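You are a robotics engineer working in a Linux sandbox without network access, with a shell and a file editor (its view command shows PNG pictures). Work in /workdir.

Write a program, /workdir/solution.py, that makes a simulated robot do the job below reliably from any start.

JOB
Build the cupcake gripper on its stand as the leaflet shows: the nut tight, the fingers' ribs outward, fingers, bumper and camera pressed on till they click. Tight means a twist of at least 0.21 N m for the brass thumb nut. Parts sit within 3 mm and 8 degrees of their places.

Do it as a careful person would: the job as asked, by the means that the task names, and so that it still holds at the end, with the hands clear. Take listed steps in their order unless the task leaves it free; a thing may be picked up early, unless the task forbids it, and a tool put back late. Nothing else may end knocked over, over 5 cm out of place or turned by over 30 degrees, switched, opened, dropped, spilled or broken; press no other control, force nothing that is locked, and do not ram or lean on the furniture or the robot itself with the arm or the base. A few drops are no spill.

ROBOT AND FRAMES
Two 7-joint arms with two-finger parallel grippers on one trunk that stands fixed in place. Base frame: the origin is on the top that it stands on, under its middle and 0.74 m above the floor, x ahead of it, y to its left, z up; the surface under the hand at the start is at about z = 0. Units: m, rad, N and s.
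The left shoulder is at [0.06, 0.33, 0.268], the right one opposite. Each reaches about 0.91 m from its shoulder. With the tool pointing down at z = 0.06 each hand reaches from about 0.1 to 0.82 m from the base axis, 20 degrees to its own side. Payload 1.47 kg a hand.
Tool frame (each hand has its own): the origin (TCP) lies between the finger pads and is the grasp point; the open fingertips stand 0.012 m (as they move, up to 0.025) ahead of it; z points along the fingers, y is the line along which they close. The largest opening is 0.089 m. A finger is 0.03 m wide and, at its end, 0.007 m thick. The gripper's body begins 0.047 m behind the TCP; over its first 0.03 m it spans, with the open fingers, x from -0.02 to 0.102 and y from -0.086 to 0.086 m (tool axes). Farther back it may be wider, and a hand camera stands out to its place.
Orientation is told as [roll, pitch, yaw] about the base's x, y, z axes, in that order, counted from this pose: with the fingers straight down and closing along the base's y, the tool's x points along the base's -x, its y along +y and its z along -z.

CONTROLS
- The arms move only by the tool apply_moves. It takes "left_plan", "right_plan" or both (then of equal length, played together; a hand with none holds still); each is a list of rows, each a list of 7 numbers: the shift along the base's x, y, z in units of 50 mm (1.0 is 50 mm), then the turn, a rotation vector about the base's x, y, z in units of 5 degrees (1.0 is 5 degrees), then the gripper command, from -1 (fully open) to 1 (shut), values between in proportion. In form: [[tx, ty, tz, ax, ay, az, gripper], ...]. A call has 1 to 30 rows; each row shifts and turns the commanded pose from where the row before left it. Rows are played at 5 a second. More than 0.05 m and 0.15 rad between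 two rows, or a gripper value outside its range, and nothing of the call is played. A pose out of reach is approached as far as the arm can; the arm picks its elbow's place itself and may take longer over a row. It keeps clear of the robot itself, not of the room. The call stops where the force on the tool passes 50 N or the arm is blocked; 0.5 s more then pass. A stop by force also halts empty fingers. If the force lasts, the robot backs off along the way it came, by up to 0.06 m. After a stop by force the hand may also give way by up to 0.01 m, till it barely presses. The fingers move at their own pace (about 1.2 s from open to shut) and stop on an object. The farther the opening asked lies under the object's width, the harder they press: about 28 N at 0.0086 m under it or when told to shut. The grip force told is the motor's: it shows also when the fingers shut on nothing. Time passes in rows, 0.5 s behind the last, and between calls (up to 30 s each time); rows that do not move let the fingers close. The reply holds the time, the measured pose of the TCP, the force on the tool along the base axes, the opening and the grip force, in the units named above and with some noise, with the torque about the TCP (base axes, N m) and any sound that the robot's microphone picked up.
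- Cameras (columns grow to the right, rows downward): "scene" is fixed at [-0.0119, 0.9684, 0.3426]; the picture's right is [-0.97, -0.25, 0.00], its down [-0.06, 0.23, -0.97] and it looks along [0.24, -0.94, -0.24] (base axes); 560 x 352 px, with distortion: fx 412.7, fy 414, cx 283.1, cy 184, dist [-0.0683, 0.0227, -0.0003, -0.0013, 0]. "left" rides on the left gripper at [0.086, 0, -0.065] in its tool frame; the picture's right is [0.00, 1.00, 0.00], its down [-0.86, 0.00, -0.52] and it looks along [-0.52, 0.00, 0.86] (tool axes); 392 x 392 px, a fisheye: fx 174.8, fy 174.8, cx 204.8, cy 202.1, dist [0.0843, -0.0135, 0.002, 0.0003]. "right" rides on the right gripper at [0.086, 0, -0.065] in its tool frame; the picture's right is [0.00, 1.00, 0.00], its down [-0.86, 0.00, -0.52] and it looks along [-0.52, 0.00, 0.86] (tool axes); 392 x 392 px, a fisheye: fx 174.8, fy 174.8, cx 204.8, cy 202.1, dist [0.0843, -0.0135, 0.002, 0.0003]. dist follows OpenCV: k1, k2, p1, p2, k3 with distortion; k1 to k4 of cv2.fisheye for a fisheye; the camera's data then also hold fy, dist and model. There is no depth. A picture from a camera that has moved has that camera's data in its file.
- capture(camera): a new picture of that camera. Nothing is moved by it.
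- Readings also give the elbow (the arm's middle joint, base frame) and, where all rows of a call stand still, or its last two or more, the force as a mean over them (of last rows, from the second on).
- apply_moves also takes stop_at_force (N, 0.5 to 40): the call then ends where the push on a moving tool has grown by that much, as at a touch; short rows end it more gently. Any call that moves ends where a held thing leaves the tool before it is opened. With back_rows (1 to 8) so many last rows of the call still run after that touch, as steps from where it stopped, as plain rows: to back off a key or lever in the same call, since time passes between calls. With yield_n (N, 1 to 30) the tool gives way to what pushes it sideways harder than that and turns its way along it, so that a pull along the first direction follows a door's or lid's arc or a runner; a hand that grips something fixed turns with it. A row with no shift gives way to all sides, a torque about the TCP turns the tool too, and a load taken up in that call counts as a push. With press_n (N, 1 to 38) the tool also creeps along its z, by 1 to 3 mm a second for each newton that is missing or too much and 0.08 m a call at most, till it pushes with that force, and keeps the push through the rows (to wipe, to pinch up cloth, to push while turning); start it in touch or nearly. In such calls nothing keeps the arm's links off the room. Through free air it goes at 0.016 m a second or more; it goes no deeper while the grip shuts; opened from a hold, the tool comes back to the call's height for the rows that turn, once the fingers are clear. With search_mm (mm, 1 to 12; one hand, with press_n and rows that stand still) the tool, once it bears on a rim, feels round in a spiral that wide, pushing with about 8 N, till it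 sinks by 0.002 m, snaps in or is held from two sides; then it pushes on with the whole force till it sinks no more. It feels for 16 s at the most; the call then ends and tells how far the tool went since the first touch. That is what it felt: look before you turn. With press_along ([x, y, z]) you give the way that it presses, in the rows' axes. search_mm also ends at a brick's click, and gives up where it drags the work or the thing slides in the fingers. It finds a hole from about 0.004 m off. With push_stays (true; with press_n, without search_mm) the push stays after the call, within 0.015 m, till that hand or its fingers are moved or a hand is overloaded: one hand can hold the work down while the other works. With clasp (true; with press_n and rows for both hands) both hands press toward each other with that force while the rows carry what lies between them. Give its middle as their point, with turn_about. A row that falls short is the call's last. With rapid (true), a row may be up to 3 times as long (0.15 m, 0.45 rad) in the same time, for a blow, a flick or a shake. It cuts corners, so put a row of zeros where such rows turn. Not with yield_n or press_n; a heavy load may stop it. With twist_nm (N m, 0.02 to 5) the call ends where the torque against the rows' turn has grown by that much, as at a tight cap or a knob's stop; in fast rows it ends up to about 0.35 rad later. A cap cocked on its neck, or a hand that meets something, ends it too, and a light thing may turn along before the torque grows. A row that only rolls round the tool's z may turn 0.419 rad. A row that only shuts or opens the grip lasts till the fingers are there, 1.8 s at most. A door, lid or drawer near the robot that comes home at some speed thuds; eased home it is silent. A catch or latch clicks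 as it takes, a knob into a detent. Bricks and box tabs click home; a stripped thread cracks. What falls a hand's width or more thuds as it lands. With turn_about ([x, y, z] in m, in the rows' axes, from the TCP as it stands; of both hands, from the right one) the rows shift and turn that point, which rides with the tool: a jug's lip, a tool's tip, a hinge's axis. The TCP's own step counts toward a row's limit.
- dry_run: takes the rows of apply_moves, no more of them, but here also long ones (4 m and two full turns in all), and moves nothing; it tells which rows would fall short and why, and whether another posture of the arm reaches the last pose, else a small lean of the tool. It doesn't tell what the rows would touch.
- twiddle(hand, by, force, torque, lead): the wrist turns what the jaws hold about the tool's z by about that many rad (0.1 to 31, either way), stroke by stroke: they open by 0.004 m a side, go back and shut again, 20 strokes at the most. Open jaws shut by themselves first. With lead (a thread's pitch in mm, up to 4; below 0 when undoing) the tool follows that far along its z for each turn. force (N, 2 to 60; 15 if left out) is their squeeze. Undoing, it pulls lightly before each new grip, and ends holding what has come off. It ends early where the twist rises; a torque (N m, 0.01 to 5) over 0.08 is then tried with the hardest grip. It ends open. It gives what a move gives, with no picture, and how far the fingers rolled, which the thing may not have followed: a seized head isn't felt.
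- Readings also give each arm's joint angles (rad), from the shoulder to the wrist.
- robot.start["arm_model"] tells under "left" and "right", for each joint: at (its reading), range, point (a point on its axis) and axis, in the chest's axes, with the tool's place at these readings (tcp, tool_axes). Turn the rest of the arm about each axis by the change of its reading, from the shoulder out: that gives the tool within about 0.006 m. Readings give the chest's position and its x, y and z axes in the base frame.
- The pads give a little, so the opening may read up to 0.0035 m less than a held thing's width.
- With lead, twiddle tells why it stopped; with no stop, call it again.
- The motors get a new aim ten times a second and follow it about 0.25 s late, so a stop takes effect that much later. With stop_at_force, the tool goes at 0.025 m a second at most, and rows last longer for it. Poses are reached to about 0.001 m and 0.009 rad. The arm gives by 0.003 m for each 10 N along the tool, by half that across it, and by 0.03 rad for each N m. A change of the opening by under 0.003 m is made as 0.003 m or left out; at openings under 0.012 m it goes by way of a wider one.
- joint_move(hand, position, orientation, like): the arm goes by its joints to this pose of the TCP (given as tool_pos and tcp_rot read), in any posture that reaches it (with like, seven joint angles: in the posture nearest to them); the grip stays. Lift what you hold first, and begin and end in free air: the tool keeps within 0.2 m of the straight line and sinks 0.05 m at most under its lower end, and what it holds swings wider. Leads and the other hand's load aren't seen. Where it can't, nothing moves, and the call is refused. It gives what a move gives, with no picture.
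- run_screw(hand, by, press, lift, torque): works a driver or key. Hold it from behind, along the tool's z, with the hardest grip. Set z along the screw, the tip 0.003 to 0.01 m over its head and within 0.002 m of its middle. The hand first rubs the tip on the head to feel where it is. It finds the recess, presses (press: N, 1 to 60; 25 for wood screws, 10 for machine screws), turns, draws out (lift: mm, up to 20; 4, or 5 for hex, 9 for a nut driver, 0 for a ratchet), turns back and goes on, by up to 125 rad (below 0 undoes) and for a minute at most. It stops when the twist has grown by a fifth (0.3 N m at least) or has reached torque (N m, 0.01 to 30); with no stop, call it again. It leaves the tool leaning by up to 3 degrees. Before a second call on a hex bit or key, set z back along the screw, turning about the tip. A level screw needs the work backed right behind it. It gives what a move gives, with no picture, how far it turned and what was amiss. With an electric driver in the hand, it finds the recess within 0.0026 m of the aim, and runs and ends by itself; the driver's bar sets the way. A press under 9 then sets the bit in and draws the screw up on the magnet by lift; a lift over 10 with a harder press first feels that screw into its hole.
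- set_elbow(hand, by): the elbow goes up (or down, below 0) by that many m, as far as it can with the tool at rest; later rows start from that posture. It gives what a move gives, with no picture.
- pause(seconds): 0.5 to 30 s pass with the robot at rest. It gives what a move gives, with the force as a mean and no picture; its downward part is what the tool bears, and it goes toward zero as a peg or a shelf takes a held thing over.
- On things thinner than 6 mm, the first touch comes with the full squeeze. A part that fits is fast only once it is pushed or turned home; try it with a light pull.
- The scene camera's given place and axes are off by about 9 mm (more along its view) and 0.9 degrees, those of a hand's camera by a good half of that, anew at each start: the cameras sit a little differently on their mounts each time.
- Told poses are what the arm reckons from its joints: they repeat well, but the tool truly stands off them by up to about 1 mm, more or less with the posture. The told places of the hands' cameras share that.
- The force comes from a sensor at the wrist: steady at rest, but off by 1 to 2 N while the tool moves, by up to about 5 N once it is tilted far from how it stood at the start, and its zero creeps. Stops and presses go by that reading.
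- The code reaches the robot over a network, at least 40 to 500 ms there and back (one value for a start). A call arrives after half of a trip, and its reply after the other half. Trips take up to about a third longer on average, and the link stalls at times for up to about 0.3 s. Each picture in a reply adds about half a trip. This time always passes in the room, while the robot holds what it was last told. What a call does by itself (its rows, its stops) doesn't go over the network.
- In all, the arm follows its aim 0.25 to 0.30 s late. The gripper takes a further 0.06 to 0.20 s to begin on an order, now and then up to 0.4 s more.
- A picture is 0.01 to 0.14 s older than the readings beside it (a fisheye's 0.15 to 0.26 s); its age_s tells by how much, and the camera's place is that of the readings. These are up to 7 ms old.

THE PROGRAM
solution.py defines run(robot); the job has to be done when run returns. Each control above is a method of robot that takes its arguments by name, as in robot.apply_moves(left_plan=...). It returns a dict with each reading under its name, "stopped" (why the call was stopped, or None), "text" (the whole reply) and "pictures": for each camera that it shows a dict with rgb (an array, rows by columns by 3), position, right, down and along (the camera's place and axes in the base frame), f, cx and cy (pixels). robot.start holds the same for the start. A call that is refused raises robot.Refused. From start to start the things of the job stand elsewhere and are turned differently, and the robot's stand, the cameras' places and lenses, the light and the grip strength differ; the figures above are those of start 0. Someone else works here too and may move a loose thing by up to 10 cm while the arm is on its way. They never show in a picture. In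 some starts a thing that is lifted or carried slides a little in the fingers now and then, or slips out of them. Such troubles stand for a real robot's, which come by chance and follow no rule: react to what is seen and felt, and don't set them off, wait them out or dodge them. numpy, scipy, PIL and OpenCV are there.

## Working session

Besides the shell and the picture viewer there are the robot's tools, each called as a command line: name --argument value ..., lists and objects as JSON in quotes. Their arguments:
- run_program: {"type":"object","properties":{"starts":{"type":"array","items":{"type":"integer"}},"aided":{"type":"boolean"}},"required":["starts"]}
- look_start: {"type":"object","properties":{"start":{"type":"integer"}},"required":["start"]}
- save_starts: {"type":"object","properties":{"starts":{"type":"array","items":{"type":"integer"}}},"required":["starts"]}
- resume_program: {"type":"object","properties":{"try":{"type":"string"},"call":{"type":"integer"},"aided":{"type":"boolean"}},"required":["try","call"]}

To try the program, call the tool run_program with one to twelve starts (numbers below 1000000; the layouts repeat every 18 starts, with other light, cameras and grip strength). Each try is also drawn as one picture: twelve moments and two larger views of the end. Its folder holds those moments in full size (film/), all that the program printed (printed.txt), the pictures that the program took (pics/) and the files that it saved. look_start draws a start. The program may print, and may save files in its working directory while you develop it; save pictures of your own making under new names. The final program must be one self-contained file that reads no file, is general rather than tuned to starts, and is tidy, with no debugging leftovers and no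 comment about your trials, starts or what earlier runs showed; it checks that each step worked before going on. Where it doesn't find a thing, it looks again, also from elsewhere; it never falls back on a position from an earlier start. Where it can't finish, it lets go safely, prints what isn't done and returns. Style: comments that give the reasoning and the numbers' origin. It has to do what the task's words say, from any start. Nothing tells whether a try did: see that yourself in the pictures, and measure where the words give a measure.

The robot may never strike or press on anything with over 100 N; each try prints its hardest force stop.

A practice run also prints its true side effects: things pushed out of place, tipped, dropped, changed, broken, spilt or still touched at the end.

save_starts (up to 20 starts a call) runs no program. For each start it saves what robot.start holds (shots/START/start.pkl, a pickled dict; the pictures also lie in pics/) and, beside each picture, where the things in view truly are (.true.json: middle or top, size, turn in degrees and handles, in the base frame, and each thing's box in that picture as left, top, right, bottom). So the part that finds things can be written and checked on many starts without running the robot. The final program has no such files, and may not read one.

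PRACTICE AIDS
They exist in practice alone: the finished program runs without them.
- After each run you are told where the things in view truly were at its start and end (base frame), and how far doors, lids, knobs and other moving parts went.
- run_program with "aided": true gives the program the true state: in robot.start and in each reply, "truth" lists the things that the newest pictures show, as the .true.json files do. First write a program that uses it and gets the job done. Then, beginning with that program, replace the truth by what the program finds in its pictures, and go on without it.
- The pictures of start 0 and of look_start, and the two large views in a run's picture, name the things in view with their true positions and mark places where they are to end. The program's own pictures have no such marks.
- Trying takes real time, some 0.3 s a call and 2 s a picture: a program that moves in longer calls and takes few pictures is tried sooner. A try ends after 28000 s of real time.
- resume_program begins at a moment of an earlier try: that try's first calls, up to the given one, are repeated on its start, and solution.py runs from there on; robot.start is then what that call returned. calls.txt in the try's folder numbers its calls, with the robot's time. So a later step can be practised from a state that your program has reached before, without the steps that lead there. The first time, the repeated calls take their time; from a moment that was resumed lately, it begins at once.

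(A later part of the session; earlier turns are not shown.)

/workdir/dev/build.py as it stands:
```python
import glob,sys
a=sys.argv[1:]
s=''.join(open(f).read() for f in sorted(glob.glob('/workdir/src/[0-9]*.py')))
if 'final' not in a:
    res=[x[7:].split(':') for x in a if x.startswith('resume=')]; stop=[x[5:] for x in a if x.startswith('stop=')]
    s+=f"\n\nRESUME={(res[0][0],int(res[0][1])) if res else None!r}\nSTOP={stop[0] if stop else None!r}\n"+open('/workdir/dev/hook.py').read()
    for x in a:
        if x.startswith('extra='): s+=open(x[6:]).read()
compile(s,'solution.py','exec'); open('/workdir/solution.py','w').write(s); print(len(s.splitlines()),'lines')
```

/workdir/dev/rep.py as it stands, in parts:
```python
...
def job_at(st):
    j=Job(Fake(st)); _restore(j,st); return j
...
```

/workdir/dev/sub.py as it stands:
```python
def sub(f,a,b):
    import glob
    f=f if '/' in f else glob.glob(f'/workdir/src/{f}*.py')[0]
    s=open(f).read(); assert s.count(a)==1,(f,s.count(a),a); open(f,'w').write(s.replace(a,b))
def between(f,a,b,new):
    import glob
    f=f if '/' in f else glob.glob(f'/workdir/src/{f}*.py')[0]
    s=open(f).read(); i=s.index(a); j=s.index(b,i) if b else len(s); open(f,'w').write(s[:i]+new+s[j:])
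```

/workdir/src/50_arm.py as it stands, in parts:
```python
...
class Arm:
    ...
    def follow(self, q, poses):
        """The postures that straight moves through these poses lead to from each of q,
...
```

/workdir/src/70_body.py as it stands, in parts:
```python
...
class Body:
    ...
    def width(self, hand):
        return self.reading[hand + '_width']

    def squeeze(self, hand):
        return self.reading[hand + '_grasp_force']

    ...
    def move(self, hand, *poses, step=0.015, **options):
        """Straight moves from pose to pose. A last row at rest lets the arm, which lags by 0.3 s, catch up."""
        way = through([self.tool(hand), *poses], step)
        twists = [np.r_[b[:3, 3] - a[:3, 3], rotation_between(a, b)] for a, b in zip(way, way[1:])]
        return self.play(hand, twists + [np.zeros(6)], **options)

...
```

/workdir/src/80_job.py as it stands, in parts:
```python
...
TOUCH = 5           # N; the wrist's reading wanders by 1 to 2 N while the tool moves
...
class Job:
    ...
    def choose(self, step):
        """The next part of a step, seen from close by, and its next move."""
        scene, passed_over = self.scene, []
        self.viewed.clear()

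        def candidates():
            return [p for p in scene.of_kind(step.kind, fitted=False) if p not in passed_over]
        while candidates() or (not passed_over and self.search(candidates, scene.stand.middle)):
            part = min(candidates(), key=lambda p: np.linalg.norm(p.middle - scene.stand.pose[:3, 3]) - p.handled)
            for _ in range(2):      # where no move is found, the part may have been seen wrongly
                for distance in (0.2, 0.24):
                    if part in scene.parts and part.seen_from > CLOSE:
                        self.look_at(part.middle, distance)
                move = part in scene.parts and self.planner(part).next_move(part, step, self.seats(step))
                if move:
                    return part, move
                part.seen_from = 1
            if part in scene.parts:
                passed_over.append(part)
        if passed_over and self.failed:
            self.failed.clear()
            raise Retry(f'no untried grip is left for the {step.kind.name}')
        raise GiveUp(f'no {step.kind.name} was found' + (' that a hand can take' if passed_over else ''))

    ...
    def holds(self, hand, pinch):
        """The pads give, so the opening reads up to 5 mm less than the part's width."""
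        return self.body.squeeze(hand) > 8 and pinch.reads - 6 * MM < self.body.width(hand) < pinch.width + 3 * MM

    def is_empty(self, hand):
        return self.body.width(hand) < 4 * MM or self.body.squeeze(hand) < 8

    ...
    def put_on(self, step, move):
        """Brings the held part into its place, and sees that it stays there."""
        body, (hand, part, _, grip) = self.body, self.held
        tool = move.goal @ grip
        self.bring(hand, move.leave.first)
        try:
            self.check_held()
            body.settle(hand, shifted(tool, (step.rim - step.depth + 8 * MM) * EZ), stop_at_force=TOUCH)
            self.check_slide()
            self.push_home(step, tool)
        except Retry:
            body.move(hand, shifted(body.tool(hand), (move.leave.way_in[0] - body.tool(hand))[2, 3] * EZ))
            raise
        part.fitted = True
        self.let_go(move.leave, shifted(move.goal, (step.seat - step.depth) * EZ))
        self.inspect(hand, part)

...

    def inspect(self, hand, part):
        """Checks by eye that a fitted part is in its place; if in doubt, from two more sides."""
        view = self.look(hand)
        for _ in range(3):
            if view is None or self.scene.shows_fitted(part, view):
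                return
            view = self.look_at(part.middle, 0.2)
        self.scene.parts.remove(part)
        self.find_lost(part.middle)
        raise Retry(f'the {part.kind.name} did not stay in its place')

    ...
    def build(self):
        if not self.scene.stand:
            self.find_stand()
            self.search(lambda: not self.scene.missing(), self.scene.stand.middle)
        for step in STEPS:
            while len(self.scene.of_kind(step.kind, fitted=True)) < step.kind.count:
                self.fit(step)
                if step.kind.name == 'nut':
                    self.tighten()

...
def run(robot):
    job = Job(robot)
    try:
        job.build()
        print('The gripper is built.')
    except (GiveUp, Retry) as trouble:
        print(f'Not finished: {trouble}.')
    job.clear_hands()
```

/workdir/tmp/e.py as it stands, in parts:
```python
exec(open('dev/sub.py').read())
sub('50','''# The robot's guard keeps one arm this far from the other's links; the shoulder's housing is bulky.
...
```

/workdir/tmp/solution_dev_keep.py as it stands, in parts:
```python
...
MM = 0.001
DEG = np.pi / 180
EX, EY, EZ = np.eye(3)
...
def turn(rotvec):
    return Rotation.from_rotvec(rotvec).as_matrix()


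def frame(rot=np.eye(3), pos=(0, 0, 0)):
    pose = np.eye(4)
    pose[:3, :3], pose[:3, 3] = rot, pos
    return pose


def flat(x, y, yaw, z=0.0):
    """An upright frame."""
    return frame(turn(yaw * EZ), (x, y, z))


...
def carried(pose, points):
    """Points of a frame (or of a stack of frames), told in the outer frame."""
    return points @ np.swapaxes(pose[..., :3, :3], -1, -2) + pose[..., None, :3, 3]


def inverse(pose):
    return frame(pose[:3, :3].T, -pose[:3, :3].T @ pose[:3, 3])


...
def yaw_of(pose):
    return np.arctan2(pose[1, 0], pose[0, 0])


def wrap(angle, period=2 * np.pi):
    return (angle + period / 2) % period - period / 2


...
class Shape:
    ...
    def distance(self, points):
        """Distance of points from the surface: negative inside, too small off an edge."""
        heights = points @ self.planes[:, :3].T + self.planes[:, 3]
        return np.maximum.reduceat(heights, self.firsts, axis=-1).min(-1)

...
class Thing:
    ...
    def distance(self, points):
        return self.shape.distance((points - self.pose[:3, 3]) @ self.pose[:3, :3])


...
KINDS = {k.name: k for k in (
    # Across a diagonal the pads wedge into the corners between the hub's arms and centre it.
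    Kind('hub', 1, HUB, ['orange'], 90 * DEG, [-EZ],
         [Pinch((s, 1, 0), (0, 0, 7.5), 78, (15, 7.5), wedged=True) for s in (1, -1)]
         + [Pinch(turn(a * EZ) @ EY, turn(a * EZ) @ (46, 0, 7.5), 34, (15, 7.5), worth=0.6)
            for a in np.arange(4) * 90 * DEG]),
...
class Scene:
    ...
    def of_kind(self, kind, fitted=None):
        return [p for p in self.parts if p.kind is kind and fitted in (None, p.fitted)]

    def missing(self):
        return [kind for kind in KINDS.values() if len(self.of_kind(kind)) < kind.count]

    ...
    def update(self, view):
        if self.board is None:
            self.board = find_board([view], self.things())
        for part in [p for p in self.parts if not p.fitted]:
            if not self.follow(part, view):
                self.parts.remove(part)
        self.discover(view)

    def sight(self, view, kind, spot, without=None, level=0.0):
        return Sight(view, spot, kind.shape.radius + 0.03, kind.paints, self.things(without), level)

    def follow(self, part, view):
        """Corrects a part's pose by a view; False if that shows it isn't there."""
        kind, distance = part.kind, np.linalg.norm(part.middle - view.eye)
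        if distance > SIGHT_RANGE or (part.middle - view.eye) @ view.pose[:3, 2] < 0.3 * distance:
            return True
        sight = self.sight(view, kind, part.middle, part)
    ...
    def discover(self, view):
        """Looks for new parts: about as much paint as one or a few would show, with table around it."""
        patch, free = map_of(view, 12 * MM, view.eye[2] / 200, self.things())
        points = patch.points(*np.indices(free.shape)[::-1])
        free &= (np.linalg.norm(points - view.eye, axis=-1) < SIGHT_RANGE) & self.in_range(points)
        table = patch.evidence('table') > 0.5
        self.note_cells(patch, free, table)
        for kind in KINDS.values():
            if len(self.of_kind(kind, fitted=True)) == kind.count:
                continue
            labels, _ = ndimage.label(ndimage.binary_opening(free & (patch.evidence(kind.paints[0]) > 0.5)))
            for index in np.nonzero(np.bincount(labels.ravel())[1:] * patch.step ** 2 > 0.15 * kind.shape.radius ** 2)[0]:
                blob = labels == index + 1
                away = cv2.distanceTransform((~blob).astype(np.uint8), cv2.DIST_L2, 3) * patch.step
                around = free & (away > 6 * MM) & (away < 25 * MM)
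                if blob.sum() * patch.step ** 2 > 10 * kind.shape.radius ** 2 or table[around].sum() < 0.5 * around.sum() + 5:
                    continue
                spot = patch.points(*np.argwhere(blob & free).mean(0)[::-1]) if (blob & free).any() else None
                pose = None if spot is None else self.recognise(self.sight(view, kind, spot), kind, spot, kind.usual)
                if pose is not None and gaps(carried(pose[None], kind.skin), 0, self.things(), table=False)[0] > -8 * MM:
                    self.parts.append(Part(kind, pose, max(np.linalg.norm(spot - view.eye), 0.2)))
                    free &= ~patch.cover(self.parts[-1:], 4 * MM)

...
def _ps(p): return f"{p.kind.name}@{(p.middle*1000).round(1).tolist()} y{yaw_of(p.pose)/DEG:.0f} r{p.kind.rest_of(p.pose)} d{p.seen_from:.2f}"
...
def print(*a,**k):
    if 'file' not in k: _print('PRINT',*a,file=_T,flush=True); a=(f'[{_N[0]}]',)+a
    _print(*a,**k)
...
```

```bash
cd /workdir && for s in 19 20 23 24 26 32; do echo "== $s"; grep -h "^STAND" runs/020_start$s*/trace.txt | cut -c1-60; grep -h "^INSPECT" runs/020_start$s*/trace.txt | sed 's/INSPECT //; s/ r0 d[0-9.]*//g; s/tilt.*hub hub@\[[^]]*\]/ | hub/' | cut -c1-170; done
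```

```text
== 19
STAND [339.7 -80.4] -135.3 bias [0.7 0.4 0. ] corr [[4.7, -3
True hub@[339.7, -80.4, 73.5] y-1 [0.92 0.95]  truth[0.3, 0.4, 0.5] yaw-1.0  | hub y-1  truth[0.3, 0.4, 0.5] yaw-1.0 tilt0
True mount@[341.0, -38.1, 87.0] y88 [0.93 0.92]  truth[1.0, -0.9, -0.0] yaw89.0  | hub y-2  truth[0.3, 0.4, 0.5] yaw-1.0 tilt0
True mount@[338.6, -122.6, 87.0] y-92 [0.97 0.96]  truth[0.4, 0.6, -0.0] yaw-92.0  | hub y-2  truth[0.3, 0.4, 0.5] yaw-1.0 tilt0
True mount@[382.0, -81.0, 87.0] y-1 [0.94 1.  ]  truth[-1.0, 0.0, -0.0] yaw-1.0  | hub y-1  truth[0.3, 0.4, 0.5] yaw-1.0 tilt0
True mount@[297.5, -80.0, 87.0] y179 [0.96 0.97]  truth[0.5, -0.0, -0.0] yaw179.0  | hub y-1  truth[0.3, 0.4, 0.5] yaw0.0 tilt0
True disc@[339.7, -80.4, 91.5] y14 [0.98 0.83]  truth[0.3, 0.4, 0.5] yaw21.0  | hub y-1  truth[0.3, 0.4, 0.5] yaw0.0 tilt0
True nut@[339.7, -80.4, 111.0] y15 [0.91 0.63]  truth[0.3, 0.4, 0.0] yaw-31.0  | hub y-1  truth[0.3, 0.4, 0.5] yaw0.0 tilt0
True nut@[339.7, -80.4, 104.0] y15 [0.85 0.54]  truth[0.3, 0.4, 0.0] yaw-71.0  | hub y-1  truth[0.3, 0.4, 0.5] yaw0.0 tilt0
True bumper@[339.7, -80.4, 122.5] y45 [0.95 1.  ]  truth[0.3, 0.4, 0.5] yaw-155.0  | hub y-0  truth[0.3, 0.4, 0.5] yaw0.0 tilt0
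True finger@[339.5, -122.7, 135.5] y-90 [0.98 0.65]  truth[0.5, 0.7, 0.5] yaw-91.0  | hub y-0  truth[0.3, 0.4, 0.5] yaw0.0 tilt0
True finger@[382.1, -80.6, 135.5] y-0 [0.94 0.32]  truth[-1.1, 0.6, 0.5] yaw0.0  | hub y-0  truth[0.3, 0.4, 0.5] yaw0.0 tilt0
True finger@[297.4, -79.9, 135.5] y179 [0.97 0.82]  truth[-0.4, -0.1, 0.5] yaw180.0  | hub y-1  truth[0.3, 0.4, 0.5] yaw0.0 tilt0
True finger@[340.3, -38.0, 135.5] y89 [0.98 0.34]  truth[-0.3, 0.0, 0.5] yaw90.0  | hub y-1  truth[0.3, 0.4, 0.5] yaw0.0 tilt0
True camera@[282.8, -136.6, 61.5] y15 [0. 0.]  truth[1.2, 0.6, 0.5] yaw61.0  | hub y-5  truth[0.3, 0.4, 0.5] yaw0.0 tilt0
== 20
STAND [340.2 -31.1] -134.7 bias [0.6 0.  0. ] corr [[5.7, 4.
True hub@[340.2, -31.1, 73.5] y90 [0.93 0.95]  truth[-0.2, 1.1, 0.5] yaw-180.0  | hub y90  truth[-0.2, 1.1, 0.5] yaw-180.0 tilt0
True mount@[340.2, -73.4, 87.0] y-90 [0.91 1.  ]  truth[0.8, 1.4, 0.0] yaw-90.0  | hub y90  truth[-0.2, 1.1, 0.5] yaw180.0 tilt0
True mount@[382.4, -30.5, 87.0] y1 [0.95 1.  ]  truth[-0.4, 1.5, 0.0] yaw0.0  | hub y91  truth[-0.2, 1.1, 0.5] yaw-180.0 tilt0
True mount@[339.9, 11.1, 87.0] y90 [0.93 1.  ]  truth[-0.9, 0.9, -0.0] yaw90.0  | hub y90  truth[-0.2, 1.1, 0.5] yaw-180.0 tilt0
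True mount@[297.9, -31.4, 87.0] y-180 [0.95 0.95]  truth[0.1, 0.4, 0.0] yaw-179.0  | hub y90  truth[-0.2, 1.1, 0.5] yaw-179.0 tilt0
True disc@[340.2, -31.1, 91.5] y45 [0.98 0.83]  truth[-0.2, 1.1, 0.5] yaw129.0  | hub y91  truth[-0.2, 1.1, 0.5] yaw-179.0 tilt0
True nut@[340.2, -31.1, 111.0] y45 [0.88 0.62]  truth[-0.2, 1.1, -0.0] yaw-171.0  | hub y91  truth[-0.2, 1.1, 0.5] yaw-179.0 tilt0
True nut@[340.2, -31.1, 104.0] y45 [0.82 0.56]  truth[-0.2, 1.1, -0.0] yaw153.0  | hub y91  truth[-0.2, 1.1, 0.5] yaw-179.0 tilt0
True bumper@[340.2, -31.1, 122.5] y15 [0.95 1.  ]  truth[-0.2, 1.1, 0.5] yaw-88.0  | hub y90  truth[-0.2, 1.1, 0.5] yaw-179.0 tilt0
True finger@[340.8, -73.5, 135.5] y-89 [0.94 0.32]  truth[-0.8, 0.5, 0.5] yaw-90.0  | hub y91  truth[-0.2, 1.1, 0.5] yaw-179.0 tilt0
True finger@[297.8, -31.9, 135.5] y-179 [0.97 0.8 ]  truth[-0.8, 0.9, 0.5] yaw-180.0  | hub y91  truth[-0.2, 1.1, 0.5] yaw-179.0 tilt0
True finger@[382.5, -30.2, 135.5] y1 [0.96 0.31]  truth[-0.5, 1.2, 0.5] yaw1.0  | hub y91  truth[-0.2, 1.1, 0.5] yaw-179.0 tilt0
True finger@[339.6, 11.2, 135.5] y91 [0.9  0.33]  truth[0.4, 0.8, 0.5] yaw91.0  | hub y91  truth[-0.2, 1.1, 0.5] yaw-179.0 tilt0
True camera@[283.9, -87.9, 61.5] y-75 [0. 0.]  truth[0.1, 1.9, 0.5] yaw109.0  | hub y90  truth[-0.2, 1.1, 0.5] yaw-179.0 tilt0
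== 23
STAND [340.5 -29.7] -135.1 bias [0.4 0.9 0. ] corr [[1.1, 1.
True hub@[340.5, -29.7, 73.5] y91 [0.92 0.95]  truth[-0.5, -0.3, 0.5] yaw-89.0  | hub y91  truth[-0.5, -0.3, 0.5] yaw-89.0 tilt0
True mount@[382.7, -31.4, 87.0] y-2 [0.92 1.  ]  truth[-1.7, -1.6, 0.0] yaw0.0  | hub y88  truth[-0.5, -0.3, 0.5] yaw-93.0 tilt0
True mount@[342.8, 12.5, 87.0] y87 [0.92 1.  ]  truth[-0.8, -0.5, -0.0] yaw88.0  | hub y87  truth[-0.5, -0.3, 0.5] yaw-93.0 tilt0
True mount@[298.3, -27.4, 87.0] y177 [0.96 0.95]  truth[-0.3, 0.4, 0.0] yaw176.0  | hub y87  truth[-0.5, -0.3, 0.5] yaw-94.0 tilt0
True mount@[338.1, -71.9, 87.0] y-93 [0.95 0.92]  truth[0.9, -0.1, -0.0] yaw-93.0  | hub y87  truth[-0.5, -0.3, 0.5] yaw-93.0 tilt0
True disc@[340.5, -29.7, 91.5] y15 [0.9  0.84]  truth[-0.5, -0.3, 0.5] yaw-145.0  | hub y87  truth[-0.5, -0.3, 0.5] yaw-93.0 tilt0
True nut@[340.5, -29.7, 111.0] y45 [0.83 0.62]  truth[-0.5, -0.3, -0.0] yaw27.0  | hub y87  truth[-0.5, -0.3, 0.5] yaw-93.0 tilt0
True nut@[340.5, -29.7, 104.0] y45 [0.59 0.57]  truth[-0.5, -0.3, -0.0] yaw-18.0  | hub y87  truth[-0.5, -0.3, 0.5] yaw-93.0 tilt0
True bumper@[340.5, -29.7, 122.5] y15 [0.93 1.  ]  truth[-0.5, -0.3, 0.5] yaw-161.0  | hub y87  truth[-0.5, -0.3, 0.5] yaw-93.0 tilt0
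True finger@[382.8, -30.9, 135.5] y-2 [0.93 0.34]  truth[0.2, -1.1, 0.5] yaw-3.0  | hub y88  truth[-0.5, -0.3, 0.5] yaw-93.0 tilt0
True finger@[338.4, -72.0, 135.5] y-93 [0.93 0.33]  truth[0.6, -1.0, 0.5] yaw-92.0  | hub y87  truth[-0.5, -0.3, 0.5] yaw-93.0 tilt0
True finger@[342.5, 12.6, 135.5] y87 [0.93 0.27]  truth[0.5, 0.4, 0.5] yaw87.0  | hub y87  truth[-0.5, -0.3, 0.5] yaw-93.0 tilt0
True finger@[298.2, -27.6, 135.5] y177 [0.98 0.79]  truth[-1.2, -0.4, 0.5] yaw177.0  | hub y87  truth[-0.5, -0.3, 0.5] yaw-93.0 tilt0
True camera@[283.8, -86.2, 61.5] y-105 [0. 0.]  truth[0.2, 0.2, 0.5] yaw77.0  | hub y84  truth[-0.5, -0.3, 0.5] yaw-93.0 tilt0
== 24
STAND [290.2 -78.8] -135.1 bias [-0.3 -0.5  0. ] corr [[0.8,
True hub@[290.2, -78.8, 73.5] y0 [0.92 0.95]  truth[-0.2, -1.2, 0.5] yaw90.0  | hub y0  truth[-0.2, -1.2, 0.5] yaw90.0 tilt0
True mount@[332.4, -78.3, 87.0] y1 [0.93 1.  ]  truth[-0.4, -0.7, 0.0] yaw0.0  | hub y1  truth[-0.2, -1.2, 0.5] yaw90.0 tilt0
True mount@[289.8, -36.6, 87.0] y91 [0.92 1.  ]  truth[-0.8, -1.4, -0.0] yaw90.0  | hub y1  truth[-0.2, -1.2, 0.5] yaw90.0 tilt0
True mount@[288.0, -121.0, 87.0] y-93 [0.94 1.  ]  truth[-0.0, -1.0, 0.0] yaw-90.0  | hub y-3  truth[-0.2, -1.2, 0.5] yaw87.0 tilt0
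True mount@[247.9, -76.9, 87.0] y177 [0.96 0.96]  truth[0.1, -0.1, -0.0] yaw177.0  | hub y-3  truth[-0.2, -1.2, 0.5] yaw87.0 tilt0
True disc@[290.2, -78.8, 91.5] y15 [0.98 0.84]  truth[-0.2, -1.2, 0.5] yaw20.0  | hub y-3  truth[-0.2, -1.2, 0.5] yaw87.0 tilt0
True nut@[290.2, -78.8, 111.0] y15 [0.91 0.63]  truth[-0.2, -1.2, -0.0] yaw-68.0  | hub y-2  truth[-0.2, -1.2, 0.5] yaw87.0 tilt0
True nut@[290.2, -78.8, 104.0] y15 [0.86 0.57]  truth[-0.2, -1.2, 0.0] yaw-109.0  | hub y-3  truth[-0.2, -1.2, 0.5] yaw87.0 tilt0
True bumper@[290.2, -78.8, 122.5] y-45 [0.95 1.  ]  truth[-0.2, -1.2, 0.5] yaw5.0  | hub y-2  truth[-0.2, -1.2, 0.5] yaw87.0 tilt0
== 26
STAND [338.9  70.1] -135.0 bias [ 0.6 -0.2  0. ] corr [[-5.0
True hub@[338.9, 70.1, 73.5] y-0 [0.93 0.95]  truth[0.1, 0.9, 0.5] yaw180.0  | hub y-0  truth[0.1, 0.9, 0.5] yaw180.0 tilt0
True mount@[381.1, 70.1, 87.0] y0 [0.95 1.  ]  truth[0.9, -0.1, -0.0] yaw0.0  | hub y0  truth[1.1, -0.1, 0.5] yaw180.0 tilt0
True mount@[338.4, 27.8, 87.0] y-91 [0.93 1.  ]  truth[0.6, 0.2, 0.0] yaw-90.0  | hub y-1  truth[1.1, -0.1, 0.5] yaw179.0 tilt0
True mount@[296.7, 72.5, 87.0] y177 [0.94 0.95]  truth[1.3, 0.5, 0.0] yaw179.0  | hub y-3  truth[1.1, -0.1, 0.5] yaw177.0 tilt0
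True mount@[340.9, 112.3, 87.0] y87 [0.94 1.  ]  truth[1.1, -0.3, -0.0] yaw87.0  | hub y-3  truth[1.1, -0.1, 0.5] yaw178.0 tilt0
True disc@[338.9, 70.1, 91.5] y45 [0.98 0.83]  truth[1.1, -0.1, 0.5] yaw-56.0  | hub y-3  truth[1.1, -0.1, 0.5] yaw178.0 tilt0
True nut@[338.9, 70.1, 111.0] y76 [0.89 0.63]  truth[1.1, -0.1, 0.0] yaw96.0  | hub y-2  truth[1.1, -0.1, 0.5] yaw178.0 tilt0
True nut@[338.9, 70.1, 104.0] y75 [0.83 0.56]  truth[1.1, -0.1, -0.0] yaw59.0  | hub y-3  truth[1.1, -0.1, 0.5] yaw178.0 tilt0
True bumper@[338.9, 70.1, 122.5] y15 [0.95 1.  ]  truth[1.1, -0.1, 0.5] yaw-152.0  | hub y-3  truth[1.1, -0.1, 0.5] yaw178.0 tilt0
True finger@[337.2, 27.8, 135.5] y-92 [0.96 0.32]  truth[0.8, -0.8, 0.5] yaw-93.0  | hub y-2  truth[1.1, -0.1, 0.5] yaw178.0 tilt0
True finger@[381.2, 68.6, 135.5] y-2 [0.96 0.32]  truth[0.8, 0.4, 0.5] yaw-2.0  | hub y-2  truth[1.1, -0.1, 0.5] yaw178.0 tilt0
True finger@[340.5, 112.4, 135.5] y88 [0.96 0.32]  truth[1.5, -0.4, 0.5] yaw88.0  | hub y-2  truth[1.1, -0.1, 0.5] yaw178.0 tilt0
True finger@[296.5, 71.5, 135.5] y178 [0.98 0.79]  truth[1.5, 0.5, 0.5] yaw178.0  | hub y-2  truth[1.1, -0.1, 0.5] yaw178.0 tilt0
True camera@[282.3, 13.5, 61.5] y-165 [0. 0.]  truth[1.7, 0.5, 0.5] yaw17.0  | hub y-3  truth[1.1, -0.1, 0.5] yaw178.0 tilt0
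== 32
STAND [ 339.7 -130.5] -134.9 bias [0.3 0.6 0. ] corr [[-1.2,
True hub@[339.7, -130.5, 73.5] y-0 [0.92 0.95]  truth[0.3, 0.5, 0.5] yaw90.0  | hub y-0  truth[0.3, 0.5, 0.5] yaw90.0 tilt0
True mount@[340.1, -88.3, 87.0] y90 [0.94 0.92]  truth[0.9, -0.7, -0.0] yaw90.0  | hub y-0  truth[0.3, 0.5, 0.5] yaw90.0 tilt0
True mount@[297.5, -130.4, 87.0] y180 [0.91 0.92]  truth[0.5, -0.6, -0.0] yaw180.0  | hub y-0  truth[0.3, 0.5, 0.5] yaw90.0 tilt0
True mount@[382.0, -130.3, 87.0] y0 [0.93 1.  ]  truth[0.0, 0.3, 0.0] yaw0.0  | hub y0  truth[0.3, 0.5, 0.5] yaw90.0 tilt0
True mount@[337.2, -172.7, 87.0] y-93 [0.96 0.98]  truth[-0.2, 1.7, -0.0] yaw-91.0  | hub y-3  truth[0.3, 0.5, 0.5] yaw87.0 tilt0
True disc@[339.7, -130.5, 91.5] y15 [0.96 0.84]  truth[0.3, 0.5, 0.5] yaw-10.0  | hub y-4  truth[0.3, 0.5, 0.5] yaw87.0 tilt0
True nut@[339.7, -130.5, 111.0] y75 [0.86 0.63]  truth[0.3, 0.5, 0.0] yaw131.0  | hub y-3  truth[0.3, 0.5, 0.5] yaw87.0 tilt0
True nut@[339.7, -130.5, 104.0] y75 [0.81 0.56]  truth[0.3, 0.5, 0.0] yaw95.0  | hub y-4  truth[0.3, 0.5, 0.5] yaw87.0 tilt0
True bumper@[339.7, -130.5, 122.5] y46 [0.95 1.  ]  truth[0.3, 0.5, 0.5] yaw-89.0  | hub y-3  truth[0.3, 0.5, 0.5] yaw87.0 tilt0
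True finger@[382.0, -132.7, 135.5] y-3 [0.96 0.32]  truth[-0.0, -0.3, 0.5] yaw-3.0  | hub y-3  truth[0.3, 0.5, 0.5] yaw87.0 tilt0
True finger@[337.3, -172.8, 135.5] y-93 [0.95 0.32]  truth[0.7, 0.8, 0.5] yaw-93.0  | hub y-3  truth[0.3, 0.5, 0.5] yaw87.0 tilt0
True finger@[297.4, -128.1, 135.5] y177 [0.96 0.29]  truth[0.6, 0.1, 0.5] yaw177.0  | hub y-3  truth[0.3, 0.5, 0.5] yaw87.0 tilt0
True finger@[342.2, -88.3, 135.5] y87 [0.97 0.32]  truth[-0.2, 0.3, 0.5] yaw86.0  | hub y-3  truth[0.3, 0.5, 0.5] yaw87.0 tilt0
True camera@[283.2, -187.2, 61.5] y-135 [0. 0.]  truth[0.8, 1.2, 0.5] yaw45.0  | hub y-6  truth[0.3, 0.5, 0.5] yaw87.0 tilt0
```

```bash
cd /workdir && ls runs/020_start23*; python3 - <<'E'
import json
print(open('/workdir/start0/pics/000_scene.json').read()[:600])
E
ls shots | head -30; cat shots/5/pics/*scene.true.json | head -60
```

```text
calls.txt
dev.pkl
film
film.png
pics
printed.txt
solution.py
trace.txt
{"position": [-0.0119, 0.9684, 0.3426], "right": [-0.9688, -0.248, 0.0], "down": [-0.0601, 0.2346, -0.9702], "along": [0.2406, -0.9399, -0.2422], "f": 412.7, "cx": 283.1, "cy": 184.0, "fy": 414.0, "dist": [-0.0683, 0.0227, -0.0003, -0.0013, 0], "model": "radial", "age_s": 0.121}
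0
1
10
11
12
13
14
15
16
17
2
3
4
5
6
7
8
9
{"time_s": 0.0, "things": [{"name": "orange cross hub", "centre": [0.391, 0.173, 0.008], "size": [0.126, 0.126, 0.015], "yaw": -110.0, "tilt": 0, "foot_top_z": [0.0, 0.015], "box": [231, 123, 271, 156]}, {"name": "white finger mount", "centre": [0.195, 0.255, 0.019], "size": [0.051, 0.024, 0.038], "yaw": 90.0, "tilt": 0, "foot_top_z": [0.0, 0.038], "box": [180, 155, 194, 168]}, {"name": "white finger mount", "centre": [0.379, 0.344, 0.019], "size": [0.051, 0.024, 0.038], "yaw": -176.0, "tilt": 0, "foot_top_z": [0.0, 0.038], "box": [203, 108, 217, 120]}, {"name": "white finger mount", "centre": [0.279, 0.402, 0.019], "size": [0.051, 0.024, 0.038], "yaw": 118.0, "tilt": 0, "foot_top_z": [0.0, 0.038], "box": [167, 117, 183, 127]}, {"name": "white finger mount", "centre": [0.432, -0.152, 0.019], "size": [0.051, 0.024, 0.038], "yaw": -23.0, "tilt": 0, "foot_top_z": [0.0, 0.038], "box": [335, 178, 353, 190]}, {"name": "red clamp disc", "centre": [0.292, -0.162, 0.005], "size": [0.056, 0.056, 0.009], "yaw": -158.0, "tilt": 0, "foot_top_z": [0.0, 0.009], "box": [307, 212, 327, 231]}, {"name": "brass thumb nut", "centre": [0.174, -0.251, 0.008], "size": [0.03, 0.028, 0.016], "yaw": -18.0, "tilt": 0, "foot_top_z": [0.0, 0.016]}, {"name": "green palm bumper", "centre": [0.267, -0.293, 0.009], "size": [0.032, 0.032, 0.017], "yaw": -175.0, "tilt": 0, "foot_top_z": [0.0, 0.017], "box": [344, 249, 357, 263]}, {"name": "black camera", "centre": [0.256, -0.386, 0.012], "size": [0.024, 0.024, 0.043], "yaw": -140.0, "tilt": 90, "foot_top_z": [0.0, 0.024], "box": [372, 270, 384, 290]}, {"name": "blue finger", "centre": [0.089, -0.14, 0.011], "size": [0.029, 0.024, 0.078], "yaw": 44.0, "tilt": 92, "foot_top_z": [-0.002, 0.024], "box": [247, 262, 278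, 275]}, {"name": "blue finger", "centre": [0.4, -0.34, 0.011], "size": [0.029, 0.024, 0.078], "yaw": -90.0, "tilt": 92, "foot_top_z": [-0.002, 0.024], "box": [380, 217, 406, 241]}, {"name": "blue finger", "centre": [0.177, -0.05, 0.011], "size": [0.029, 0.024, 0.078], "yaw": -43.0, "tilt": 92, "foot_top_z": [-0.002, 0.024], "box": [253, 210, 263, 241]}, {"name": "blue finger", "centre": [0.412, -0.443, 0.011], "size": [0.029, 0.024, 0.078], "yaw": -103.0, "tilt": 92, "foot_top_z": [-0.002, 0.024], "box": [414, 237, 442, 258]}, {"name": "parts board", "centre": [0.25, 0.205, 0.008], "size": [0.224, 0.066, 0.015], "yaw": -90.0, "tilt": 0, "foot_top_z": [0.0, 0.015], "box": [179, 136, 246, 189]}, {"name": "cupcake gripper leaflet", "centre": [0.599, -0.034, 0.133], "size": [0.42, 0.193, 0.265], "yaw": -89.0, "tilt": 0, "foot_top_z": [0.0, 0.265], "box": [274, 30, 416, 188]}]}
```

```bash
cd /workdir && for s in 23 24 32; do echo == $s; grep -n "search=\|INSPECT True mount" runs/020_start$s*/trace.txt | cut -c1-60 | head -8; done; a=$(grep -n "INSPECT True mount" runs/020_start23/trace.txt | head -1 | cut -d: -f1); sed -n $((a-14)),$((a))p runs/020_start23/trace.txt | cut -c1-300;  a=$(grep -n "INSPECT True mount" runs/020_start32/trace.txt | sed -n 4p | cut -d: -f1); sed -n $((a-14)),$((a))p runs/020_start32/trace.txt | cut -c1-300
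```

```text
== 23
125:93 apply l press_=[0, 0, -1] press_=10 search=3 n=6 d=[0
129:INSPECT True mount@[382.7, -31.4, 87.0] y-2 r0 d0.16 [0.
167:INSPECT True mount@[342.8, 12.5, 87.0] y87 r0 d0.17 [0.9
206:INSPECT True mount@[298.3, -27.4, 87.0] y177 r0 d0.16 [0
275:INSPECT True mount@[338.1, -71.9, 87.0] y-93 r0 d0.17 [0
636:500 apply l press_=[0, 0, -1] press_=25 search=3 n=6 d=[
697:551 apply l press_=[0, 0, -1] press_=25 search=3 n=6 d=[
== 24
83:62 apply r press_=[0, 0, -1] press_=8 search=3 n=6 d=[0.0
151:115 apply r press_=[0, 0, -1] press_=10 search=3 n=6 d=[
155:INSPECT True mount@[332.4, -78.3, 87.0] y1 r0 d0.16 [0.9
260:195 apply r press_=[0, 0, -1] press_=10 search=3 n=6 d=[
264:INSPECT True mount@[289.8, -36.6, 87.0] y91 r0 d0.16 [0.
324:243 apply l press_=[0, 0, -1] press_=10 search=3 n=6 d=[
328:INSPECT True mount@[288.0, -121.0, 87.0] y-93 r0 d0.17 [
354:INSPECT True mount@[247.9, -76.9, 87.0] y177 r0 d0.17 [0
== 32
126:INSPECT True mount@[340.1, -88.3, 87.0] y90 r0 d0.17 [0.
159:INSPECT True mount@[297.5, -130.4, 87.0] y180 r0 d0.17 [
208:153 apply r press_=[0, 0, -1] press_=10 search=3 n=6 d=[
212:INSPECT True mount@[382.0, -130.3, 87.0] y0 r0 d0.17 [0.
237:173 apply r press_=[0, 0, -1] press_=10 search=3 n=6 d=[
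238:174 apply r press_=[0, 0, -1] press_=10 search=5 n=6 d=[
242:INSPECT True mount@[337.2, -172.7, 87.0] y-93 r0 d0.17 [
717:568 apply l press_=[0, 0, -1] press_=25 search=3 n=6 d=[
84 apply l n=5 d=[-0.3, 0.0, 59.8] g=1.0 p [432.0, -150.8, 101.0] r [0.0, -0.1, 156.2] F [-0.2, 0.0, 0.0] Tz 0.0 w 24.0 26.6
85 joint l dq=0.0 q=[0.9, 0.5, 0.0, 1.5, -0.0, 1.1, 0.5] p [432.6, -149.8, 159.9] r [0.0, -0.1, 156.2] F [-0.2, -0.3, 0.1] Tz 0.0 w 24.0 25.6
86 joint l dq=0.04 q=[0.9, 0.1, -0.0, 2.1, 0.0, 0.9, 0.8] p [386.0, -29.2, 162.3] r [-0.1, -0.2, -179.4] F [0.1, -0.4, 0.3] Tz 0.01 w 24.0 26.1
87 apply l stop_a=5 n=4 d=[0.1, 0.8, -32.4] g=1.0 p [385.5, -28.0, 129.3] r [0.2, 0.3, -179.4] F [0.0, -0.1, 0.0] Tz 0.0 w 24.0 25.9
88 apply l stop_a=5 n=2 d=[0.6, -0.4, 0.6] g=1.0 p [386.5, -27.9, 130.3] r [-0.2, -0.3, -179.9] F [-0.3, -0.3, 0.1] Tz 0.0 w 24.0 26.1
89 apply l stop_a=5 n=2 d=[-0.4, -0.5, -0.4] g=1.0 p [385.8, -28.8, 130.1] r [0.2, 0.3, -179.4] F [0.2, -0.3, 0.0] Tz 0.0 w 24.0 25.7
90 capture left
    HELD mount@[382.5, -29.8, 108.2] y1 r0 d0.00 tilt0  truth[3.5, -0.2, -0.2] yaw0.0 tilt0
91 apply l stop_a=4 n=10 d=[0.3, 0.4, -22.2] g=1.0 p [386.1, -29.0, 119.5] r [0.1, 0.2, -179.4] F [-0.1, 0.0, 1.2] Tz 0.02 w 24.0 26.0 stopped in row 7 (left hand): FORCE
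92 apply l press_=[0, 0, -1] press_=8 n=6 d=[0.0, 0.0, 0.0] g=1.0 p [387.1, -29.8, 118.7] r [0.1, 0.2, -179.3] F [-0.7, 1.1, 7.8] Tz 0.02 w 24.0 25.7
93 apply l press_=[0, 0, -1] press_=10 search=3 n=6 d=[0.0, 0.0, 0.0] g=1.0 p [381.4, -32.1, 108.9] r [0.0, -0.3, -179.9] F [0.3, 0.4, 0.9] Tz 0.01 w 24.0 26.3 the left tool went since the first touch: [-0.0058, -0.0022, -0.0097] stopped in row 6 (left hand): it sank and bears again, or is held from
94 apply l n=3 d=[0.0, 0.0, 0.0] g=0.11 p [381.5, -32.1, 108.9] r [0.0, -0.3, -179.9] F [-0.2, -0.2, 0.2] Tz 0.01 w 40.0 0.1
95 apply l n=5 d=[0.0, 0.0, 60.0] g=0.11 p [381.1, -32.0, 168.4] r [0.0, -0.2, -179.9] F [-0.1, 0.1, 0.0] Tz 0.0 w 40.0 0.0
96 capture left
INSPECT True mount@[382.7, -31.4, 87.0] y-2 r0 d0.16 [0.92 1.  ]  truth[-1.7, -1.6, 0.0] yaw0.0 tilt0 hub hub@[340.5, -29.7, 73.5] y88 r0 d0.16  truth[-0.5, -0.3, 0.5] yaw-93.0 tilt0
165 apply r n=3 d=[0.0, 0.0, 0.0] g=1.0 p [174.0, 153.3, 41.4] r [-0.1, 0.4, -52.5] F [-0.5, -0.1, 0.1] Tz 0.0 w 24.1 27.8
166 apply r n=5 d=[-0.5, -0.2, 59.5] g=1.0 p [173.3, 152.9, 101.1] r [-0.3, -0.2, -53.0] F [0.0, -0.2, -0.5] Tz -0.01 w 24.1 27.7
167 joint r dq=0.0 q=[0.5, -0.5, -0.0, 2.5, -0.0, 1.1, -1.1] p [339.7, -176.2, 222.2] r [-0.1, -0.2, -89.8] F [-0.4, -0.2, -0.3] Tz 0.0 w 24.1 27.4
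168 joint r dq=0.0 q=[0.5, -0.4, -0.0, 2.7, -0.0, 0.9, -1.1] p [340.0, -176.0, 162.1] r [-0.1, -0.2, -89.7] F [-0.2, -0.1, -0.3] Tz 0.0 w 24.1 27.4
169 apply r stop_a=5 n=4 d=[-0.4, -0.2, -31.9] g=1.0 p [339.4, -176.5, 130.1] r [0.1, 0.2, -89.7] F [0.0, -0.2, 0.3] Tz 0.0 w 24.1 27.7
170 capture right
    HELD mount@[339.7, -173.0, 107.9] y-90 r0 d0.00 tilt0  truth[0.3, -0.0, -4.9] yaw-90.0 tilt2
171 apply r stop_a=4 n=10 d=[0.2, 0.3, -21.9] g=1.0 p [340.6, -175.5, 125.8] r [0.2, 0.4, -89.7] F [-0.6, 2.4, 1.1] Tz 0.01 w 24.1 28.1 stopped in row 5 (right hand): FORCE
172 apply r press_=[0, 0, -1] press_=8 n=6 d=[0.0, 0.0, 0.0] g=1.0 p [339.9, -175.0, 115.0] r [0.1, 0.6, -89.7] F [-0.9, 1.7, 3.7] Tz 0.01 w 24.1 28.5
173 apply r press_=[0, 0, -1] press_=10 search=3 n=6 d=[0.0, 0.0, 0.0] g=1.0 p [337.9, -173.4, 115.4] r [0.8, 0.3, -89.7] F [0.7, -0.9, 1.1] Tz 0.0 w 24.1 28.5 the right tool went since the first touch: [-0.002, 0.0017, 0.0002] stopped in row 6 (right hand): it sank and bears again, or is held from 
174 apply r press_=[0, 0, -1] press_=10 search=5 n=6 d=[0.0, 0.0, 0.0] g=1.0 p [336.3, -174.7, 113.9] r [1.6, 1.0, -90.4] F [-0.7, 2.2, 8.6] Tz 0.01 w 24.1 27.3 the right tool went since the first touch: [-0.0018, -0.0014, -0.001]
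175 apply r n=3 d=[0.0, 0.0, 0.0] g=0.11 p [336.1, -174.8, 114.0] r [1.5, 1.0, -90.5] F [-0.1, 0.0, -0.3] Tz 0.0 w 39.9 0.1
176 apply r n=5 d=[0.0, 0.0, 60.0] g=0.11 p [335.3, -176.6, 168.9] r [1.3, 0.1, -90.5] F [-0.1, -0.1, -0.4] Tz -0.01 w 39.9 0.0
177 capture right
INSPECT True mount@[337.2, -172.7, 87.0] y-93 r0 d0.17 [0.96 0.98]  truth[-0.2, 1.7, -0.0] yaw-91.0 tilt0 hub hub@[339.7, -130.5, 73.5] y-3 r0 d0.16  truth[0.3, 0.5, 0.5] yaw87.0 tilt0
```

```bash
cd /workdir && export OMP_NUM_THREADS=1 && cat > tmp/ph.py <<'E'
exec(open('dev/rep.py').read())
import glob,sys
# all phantoms and overlaps in logged states
for d in sorted(glob.glob('runs/02[0-9]*')+glob.glob('runs/01[6-9]*')):
    try: D=pickle.load(open(d+'/dev.pkl','rb'))
    except Exception as e: continue
    seen=set(); worst=0
    for n,st in D['states'].items():
        j=job_at(st); L=[p for p in j.scene.parts if not p.fitted]
        for k in KINDS.values():
            if len(j.scene.of_kind(k))>k.count and k.name not in seen:
                seen.add(k.name); print(d,n,'surplus',[_ps(p) for p in j.scene.of_kind(k)])
        for a,b in itertools.combinations(L,2):
            if np.linalg.norm(a.middle-b.middle)<0.1:
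                g=b.distance(carried(a.pose,a.kind.skin)).min()
                if g<-0.001 and (a.kind.name,b.kind.name) not in seen: seen.add((a.kind.name,b.kind.name)); print(d,n,'overlap %.1f'%(g*1000),_ps(a),_ps(b))
E
python3 tmp/ph.py
```

```text
runs/016_start1 34 surplus ['mount@[115.7, 80.0, 19.0] y112 r0 d0.33', 'mount@[339.5, -188.4, 19.0] y126 r0 d0.23', 'mount@[297.4, 211.7, 19.0] y154 r0 d0.33', 'mount@[112.4, 197.8, 19.0] y-35 r0 d0.42', 'mount@[207.7, 29.1, 19.0] y-82 r0 d0.26']
runs/016_start1 34 overlap -7.0 finger@[219.9, -1.1, 11.2] y55 r2 d0.25 mount@[207.7, 29.1, 19.0] y-82 r0 d0.26
runs/016_start2 264 surplus ['camera@[396.6, -468.2, 12.0] y-48 r1 d0.22', 'camera@[736.3, -456.0, 12.0] y65 r1 d0.39']
runs/016_start4 83 surplus ['mount@[125.4, -98.5, 19.0] y-177 r0 d0.27', 'mount@[249.8, -139.0, 19.0] y116 r0 d0.23', 'mount@[168.8, 143.0, 19.0] y-111 r0 d0.30', 'mount@[422.9, -209.7, 19.0] y25 r0 d0.20', 'mount@[399.7, 100.2, 19.0] y151 r0 d0.16']
runs/016_start6 124 surplus ['mount@[89.5, 54.3, 19.0] y20 r0 d0.16', 'mount@[381.8, 293.8, 19.0] y-122 r0 d0.14', 'mount@[330.8, -82.1, 87.0] y-1 r0 d0.17', 'mount@[512.3, 246.8, 19.0] y-31 r0 d0.30', 'mount@[340.0, 139.8, 19.0] y30 r0 d0.16']
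runs/016_start6 422 surplus ['finger@[299.9, 11.0, 11.2] y93 r2 d1.00', 'finger@[395.6, -287.1, 11.2] y-67 r2 d0.17', 'finger@[83.8, -79.4, 11.2] y139 r2 d0.16', 'finger@[385.3, -398.5, 11.2] y-136 r2 d0.15', 'finger@[362.9, 49.0, 11.2] y84 r2 d0.20']
runs/016_start8 242 surplus ['mount@[150.2, 469.2, 19.0] y101 r0 d0.27', 'mount@[71.2, 131.2, 19.0] y-56 r0 d0.25', 'mount@[242.4, 90.1, 19.0] y19 r0 d0.24', 'mount@[221.9, -14.3, 19.0] y-173 r0 d0.25', 'mount@[-233.7, -185.5, 19.0] y-93 r0 d0.28']
runs/016_start8 242 surplus ['nut@[737.2, 380.3, 8.0] y0 r0 d0.34', 'nut@[736.6, 417.7, 8.0] y0 r0 d0.39', 'nut@[737.4, 319.2, 8.0] y0 r0 d0.33', 'nut@[738.5, 481.1, 8.0] y0 r0 d0.34', 'nut@[737.5, 517.8, 8.0] y0 r0 d0.32', 'nut@[738.7, 448.6, 8.0] y0 r0 d0.30', 'nut@[738.3, 350.2, 8.0] y0 r0 d0.30', 'nut@[737.5, 282.9, 8.0] y0 r0 d0.32', 'nut@[407.4, -383.3, 8.0] y0 r0 d0.32', 'nut@[741.7, -402.1, 8.0] y0 r0 d0.32']
runs/016_start8 242 surplus ['camera@[86.2, -116.6, 12.0] y-63 r1 d0.30', 'camera@[394.0, -250.4, 21.5] y-50 r0 d0.30', 'camera@[-132.7, 67.4, 12.0] y85 r1 d0.43', 'camera@[-118.0, -358.7, 12.0] y-60 r1 d0.30']
runs/016_start9 36 surplus ['nut@[397.6, 33.6, 8.0] y0 r0 d0.25', 'nut@[-110.9, -366.2, 8.0] y0 r0 d0.48', 'nut@[370.2, 460.2, 8.0] y0 r0 d0.58']
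runs/018_start11 312 surplus ['mount@[183.2, -35.5, 19.0] y-51 r0 d0.23', 'mount@[130.0, -69.6, 19.0] y-107 r0 d0.25', 'mount@[129.2, -163.0, 19.0] y-63 r0 d0.27', 'mount@[-92.2, 78.2, 19.0] y-12 r0 d0.32', 'mount@[-100.6, -468.1, 19.0] y120 r0 d0.28']
runs/018_start11 312 surplus ['nut@[660.0, -20.8, 8.0] y0 r0 d0.29', 'nut@[356.4, 481.7, 8.0] y0 r0 d0.32']
runs/018_start11 312 surplus ['camera@[444.0, -192.8, 12.0] y19 r1 d0.27', 'camera@[469.3, -334.6, 12.0] y-129 r1 d0.29', 'camera@[-171.1, -240.5, 12.0] y116 r1 d0.41']
runs/018_start11 384 overlap -1.7 nut@[132.8, -522.9, 8.0] y0 r0 d0.28 nut@[151.3, -541.7, 8.0] y0 r0 d0.29
runs/018_start12 159 surplus ['nut@[232.9, 247.2, 8.0] y0 r0 d0.27', 'nut@[326.9, 731.1, 8.0] y0 r0 d0.31']
runs/018_start13 163 surplus ['nut@[299.2, -235.7, 8.0] y0 r0 d0.30', 'nut@[745.0, 411.3, 8.0] y0 r0 d0.40', 'nut@[742.6, -497.5, 8.0] y0 r0 d0.42', 'nut@[740.1, 466.8, 8.0] y0 r0 d0.44']
runs/018_start14 43 surplus ['nut@[735.5, -468.1, 8.0] y0 r0 d0.60', 'nut@[377.5, -537.9, 8.0] y0 r0 d0.42']
runs/018_start15 74 surplus ['nut@[230.2, -189.3, 14.6] y15 r1 d0.27', 'nut@[-93.8, -331.5, 8.0] y0 r0 d0.59']
runs/018_start17 69 surplus ['mount@[137.2, 186.1, 19.0] y93 r0 d0.25', 'mount@[73.8, 143.0, 19.0] y-26 r0 d0.27', 'mount@[102.3, 435.3, 19.0] y28 r0 d0.41', 'mount@[343.8, 425.1, 19.0] y34 r0 d0.35', 'mount@[205.6, 60.0, 19.0] y53 r0 d0.48', 'mount@[-179.4, 538.6, 19.0] y-140 r0 d0.39']
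runs/018_start17 172 surplus ['camera@[15.7, -120.7, 12.0] y-156 r1 d0.38', 'camera@[159.2, 278.7, 12.0] y105 r1 d0.23']
runs/018_start3 42 surplus ['nut@[424.6, -29.5, 8.0] y0 r0 d0.26', 'nut@[738.8, 359.7, 8.0] y0 r0 d0.58']
runs/020_start19 120 surplus ['camera@[479.5, -53.9, 12.0] y61 r1 d0.25', 'camera@[242.2, -473.6, 12.0] y80 r1 d0.47', 'camera@[734.0, 27.0, 12.0] y-90 r1 d0.41']
runs/020_start19 120 overlap -5.4 camera@[242.2, -473.6, 12.0] y80 r1 d0.47 finger@[194.7, -487.0, 11.2] y86 r3 d0.50
runs/020_start22 36 surplus ['camera@[454.0, -311.4, 12.0] y-175 r1 d0.29', 'camera@[377.2, -359.6, 12.0] y132 r1 d0.35']
runs/020_start22 36 overlap -5.9 camera@[454.0, -311.4, 12.0] y-175 r1 d0.29 finger@[475.2, -329.3, 11.2] y-153 r2 d0.58
runs/020_start27 45 surplus ['nut@[399.2, 34.5, 8.0] y0 r0 d0.25', 'nut@[-88.3, -335.8, 8.0] y0 r0 d0.48', 'nut@[-73.2, -288.5, 8.0] y0 r0 d0.54']
runs/020_start27 435 surplus ['camera@[383.1, -289.1, 12.0] y30 r1 d0.18', 'camera@[61.5, 22.6, 12.0] y124 r1 d0.31']
runs/020_start28 268 surplus ['nut@[217.4, -439.3, 8.0] y0 r0 d0.20', 'nut@[385.6, 77.8, 8.0] y0 r0 d0.38']
```

```bash
cd /workdir && export OMP_NUM_THREADS=1 && python3 - <<'E'
exec(open('dev/sub.py').read())
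sub('80','''        return self.body.squeeze(hand) > 8 and pinch.reads''','''        return not self.is_empty(hand) and pinch.reads''')
sub('80','''        return self.body.width(hand) < 4 * MM or self.body.squeeze(hand) < 8''','''        """The gentlest grip, along a finger, reads 6 N; jaws that shut on nothing show force too."""
        return self.body.width(hand) < 4 * MM or self.body.squeeze(hand) < 3''')
sub('80','''            for _ in range(2):      # where no move is found, the part may have been seen wrongly
''','''            for _ in range(3):      # where no move is found, something may have been seen wrongly
''')
sub('80','''                part.seen_from = 1
            if part in scene.parts:
''','''                part.seen_from = 1
                scene.forget_doubtful(part)
            if part in scene.parts:
''')
sub('45','''        for part in [p for p in self.parts if not p.fitted]:
            if not self.follow(part, view):
                self.parts.remove(part)
        self.discover(view)
''','''        for part in [p for p in self.parts if not p.fitted]:
            if self.all_fitted(part.kind) or not self.follow(part, view):
                self.parts.remove(part)
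        self.discover(view)

    def forget_doubtful(self, part):
        """A shadow, or a finger's black foot, is now and then taken for a part. Those next to a
        part that overlap it or are one too many are forgotten; a near look finds real ones again."""
        for other in [p for p in self.parts if p is not part and not p.fitted]:
            gap = other.distance(carried(part.pose, part.kind.skin)).min()
            if gap < -2 * MM or (gap < 0.08 and len(self.of_kind(other.kind)) > other.kind.count):
                self.parts.remove(other)
''')
sub('45','''    def missing(self):
''','''    def all_fitted(self, kind):
        return len(self.of_kind(kind, fitted=True)) == kind.count

    def missing(self):
''')
sub('45','''            if len(self.of_kind(kind, fitted=True)) == kind.count:
                continue
''','''            if self.all_fitted(kind):
                continue
''')
sub('80','''            while len(self.scene.of_kind(step.kind, fitted=True)) < step.kind.count:
''','''            while not self.scene.all_fitted(step.kind):
''')
sub('80','''            raise
        part.fitted = True
''','''            raise
        if part.kind.name == 'mount':
            self.centre_hub(hand)
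        part.fitted = True
''')
sub('80','''    def inspect(self, hand, part):
''','''    def centre_hub(self, hand):
        """Feeling for a slot may drag the hub to the end of its play, which is 2.5 mm at the
        mounts. The hand leads it back to the middle by the mount that it still holds."""
        axis, tool = self.scene.stand.pose, self.body.tool(hand)
        x, y, _ = (inverse(axis) @ tool)[:3, 3]
        play, askew = wrap(np.array([np.arctan2(y, x), yaw_of(inverse(axis) @ tool)]) - 45 * DEG, 90 * DEG)
        if abs(play) > 1.2 * DEG:
            place = (axis @ flat(0, 0, -play) @ inverse(axis) @ tool)[:3, 3]
            self.body.move(hand, frame(turn(-askew * EZ) @ tool[:3, :3], place), step=MM, stop_at_force=TOUCH)

    def inspect(self, hand, part):
''')
sub('80','''    except (GiveUp, Retry) as trouble:
        print(f'Not finished''','''    except (GiveUp, Retry, robot.Refused) as trouble:
        print(f'Not finished''')
E
grep -h "^STATE" runs/020_start22/trace.txt | tail -3; grep -h "^STATE" runs/020_start24/trace.txt | tail -25 | tr '\n' ' '; cat runs/020_start24/printed.txt | head; grep -h "^STATE" runs/020_start23/trace.txt | head -3
```

```text
STATE 460 finger
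STATE 485 finger
STATE 512 finger
STATE 149 mount STATE 170 mount STATE 198 mount STATE 202 mount STATE 218 mount STATE 246 mount STATE 267 disc STATE 285 nut STATE 316 bumper STATE 337 finger STATE 356 finger STATE 373 finger STATE 392 finger STATE 416 finger STATE 436 finger STATE 456 finger STATE 475 finger STATE 497 finger STATE 519 finger STATE 539 finger STATE 558 finger STATE 580 finger STATE 601 finger STATE 619 finger STATE 638 finger [139] Trying again: the arm fell short.
[149] Trying again: the arm fell short.
[202] Trying again: there is less room at the mount than it seemed.
[356] Trying again: the jaws shut to 66.4 mm on the finger.
[373] Trying again: the jaws shut to 66.1 mm on the finger.
[392] Trying again: the jaws shut to 66.4 mm on the finger.
[416] Trying again: the jaws shut to 64.8 mm on the finger.
[436] Trying again: the jaws shut to 65.5 mm on the finger.
[456] Trying again: the jaws shut to 64.8 mm on the finger.
[475] Trying again: the jaws shut to 66.4 mm on the finger.
STATE 41 hub
STATE 47 hub
STATE 66 mount
```

```bash
cd /workdir && python3 dev/build.py resume=020_start24:337 stop=camera && ls runs | tail -12
```

```text
2201 lines
018_start3
019_start10
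020_start19
020_start20
020_start22
020_start23
020_start24
020_start25
020_start26
020_start27
020_start28
020_start32
```

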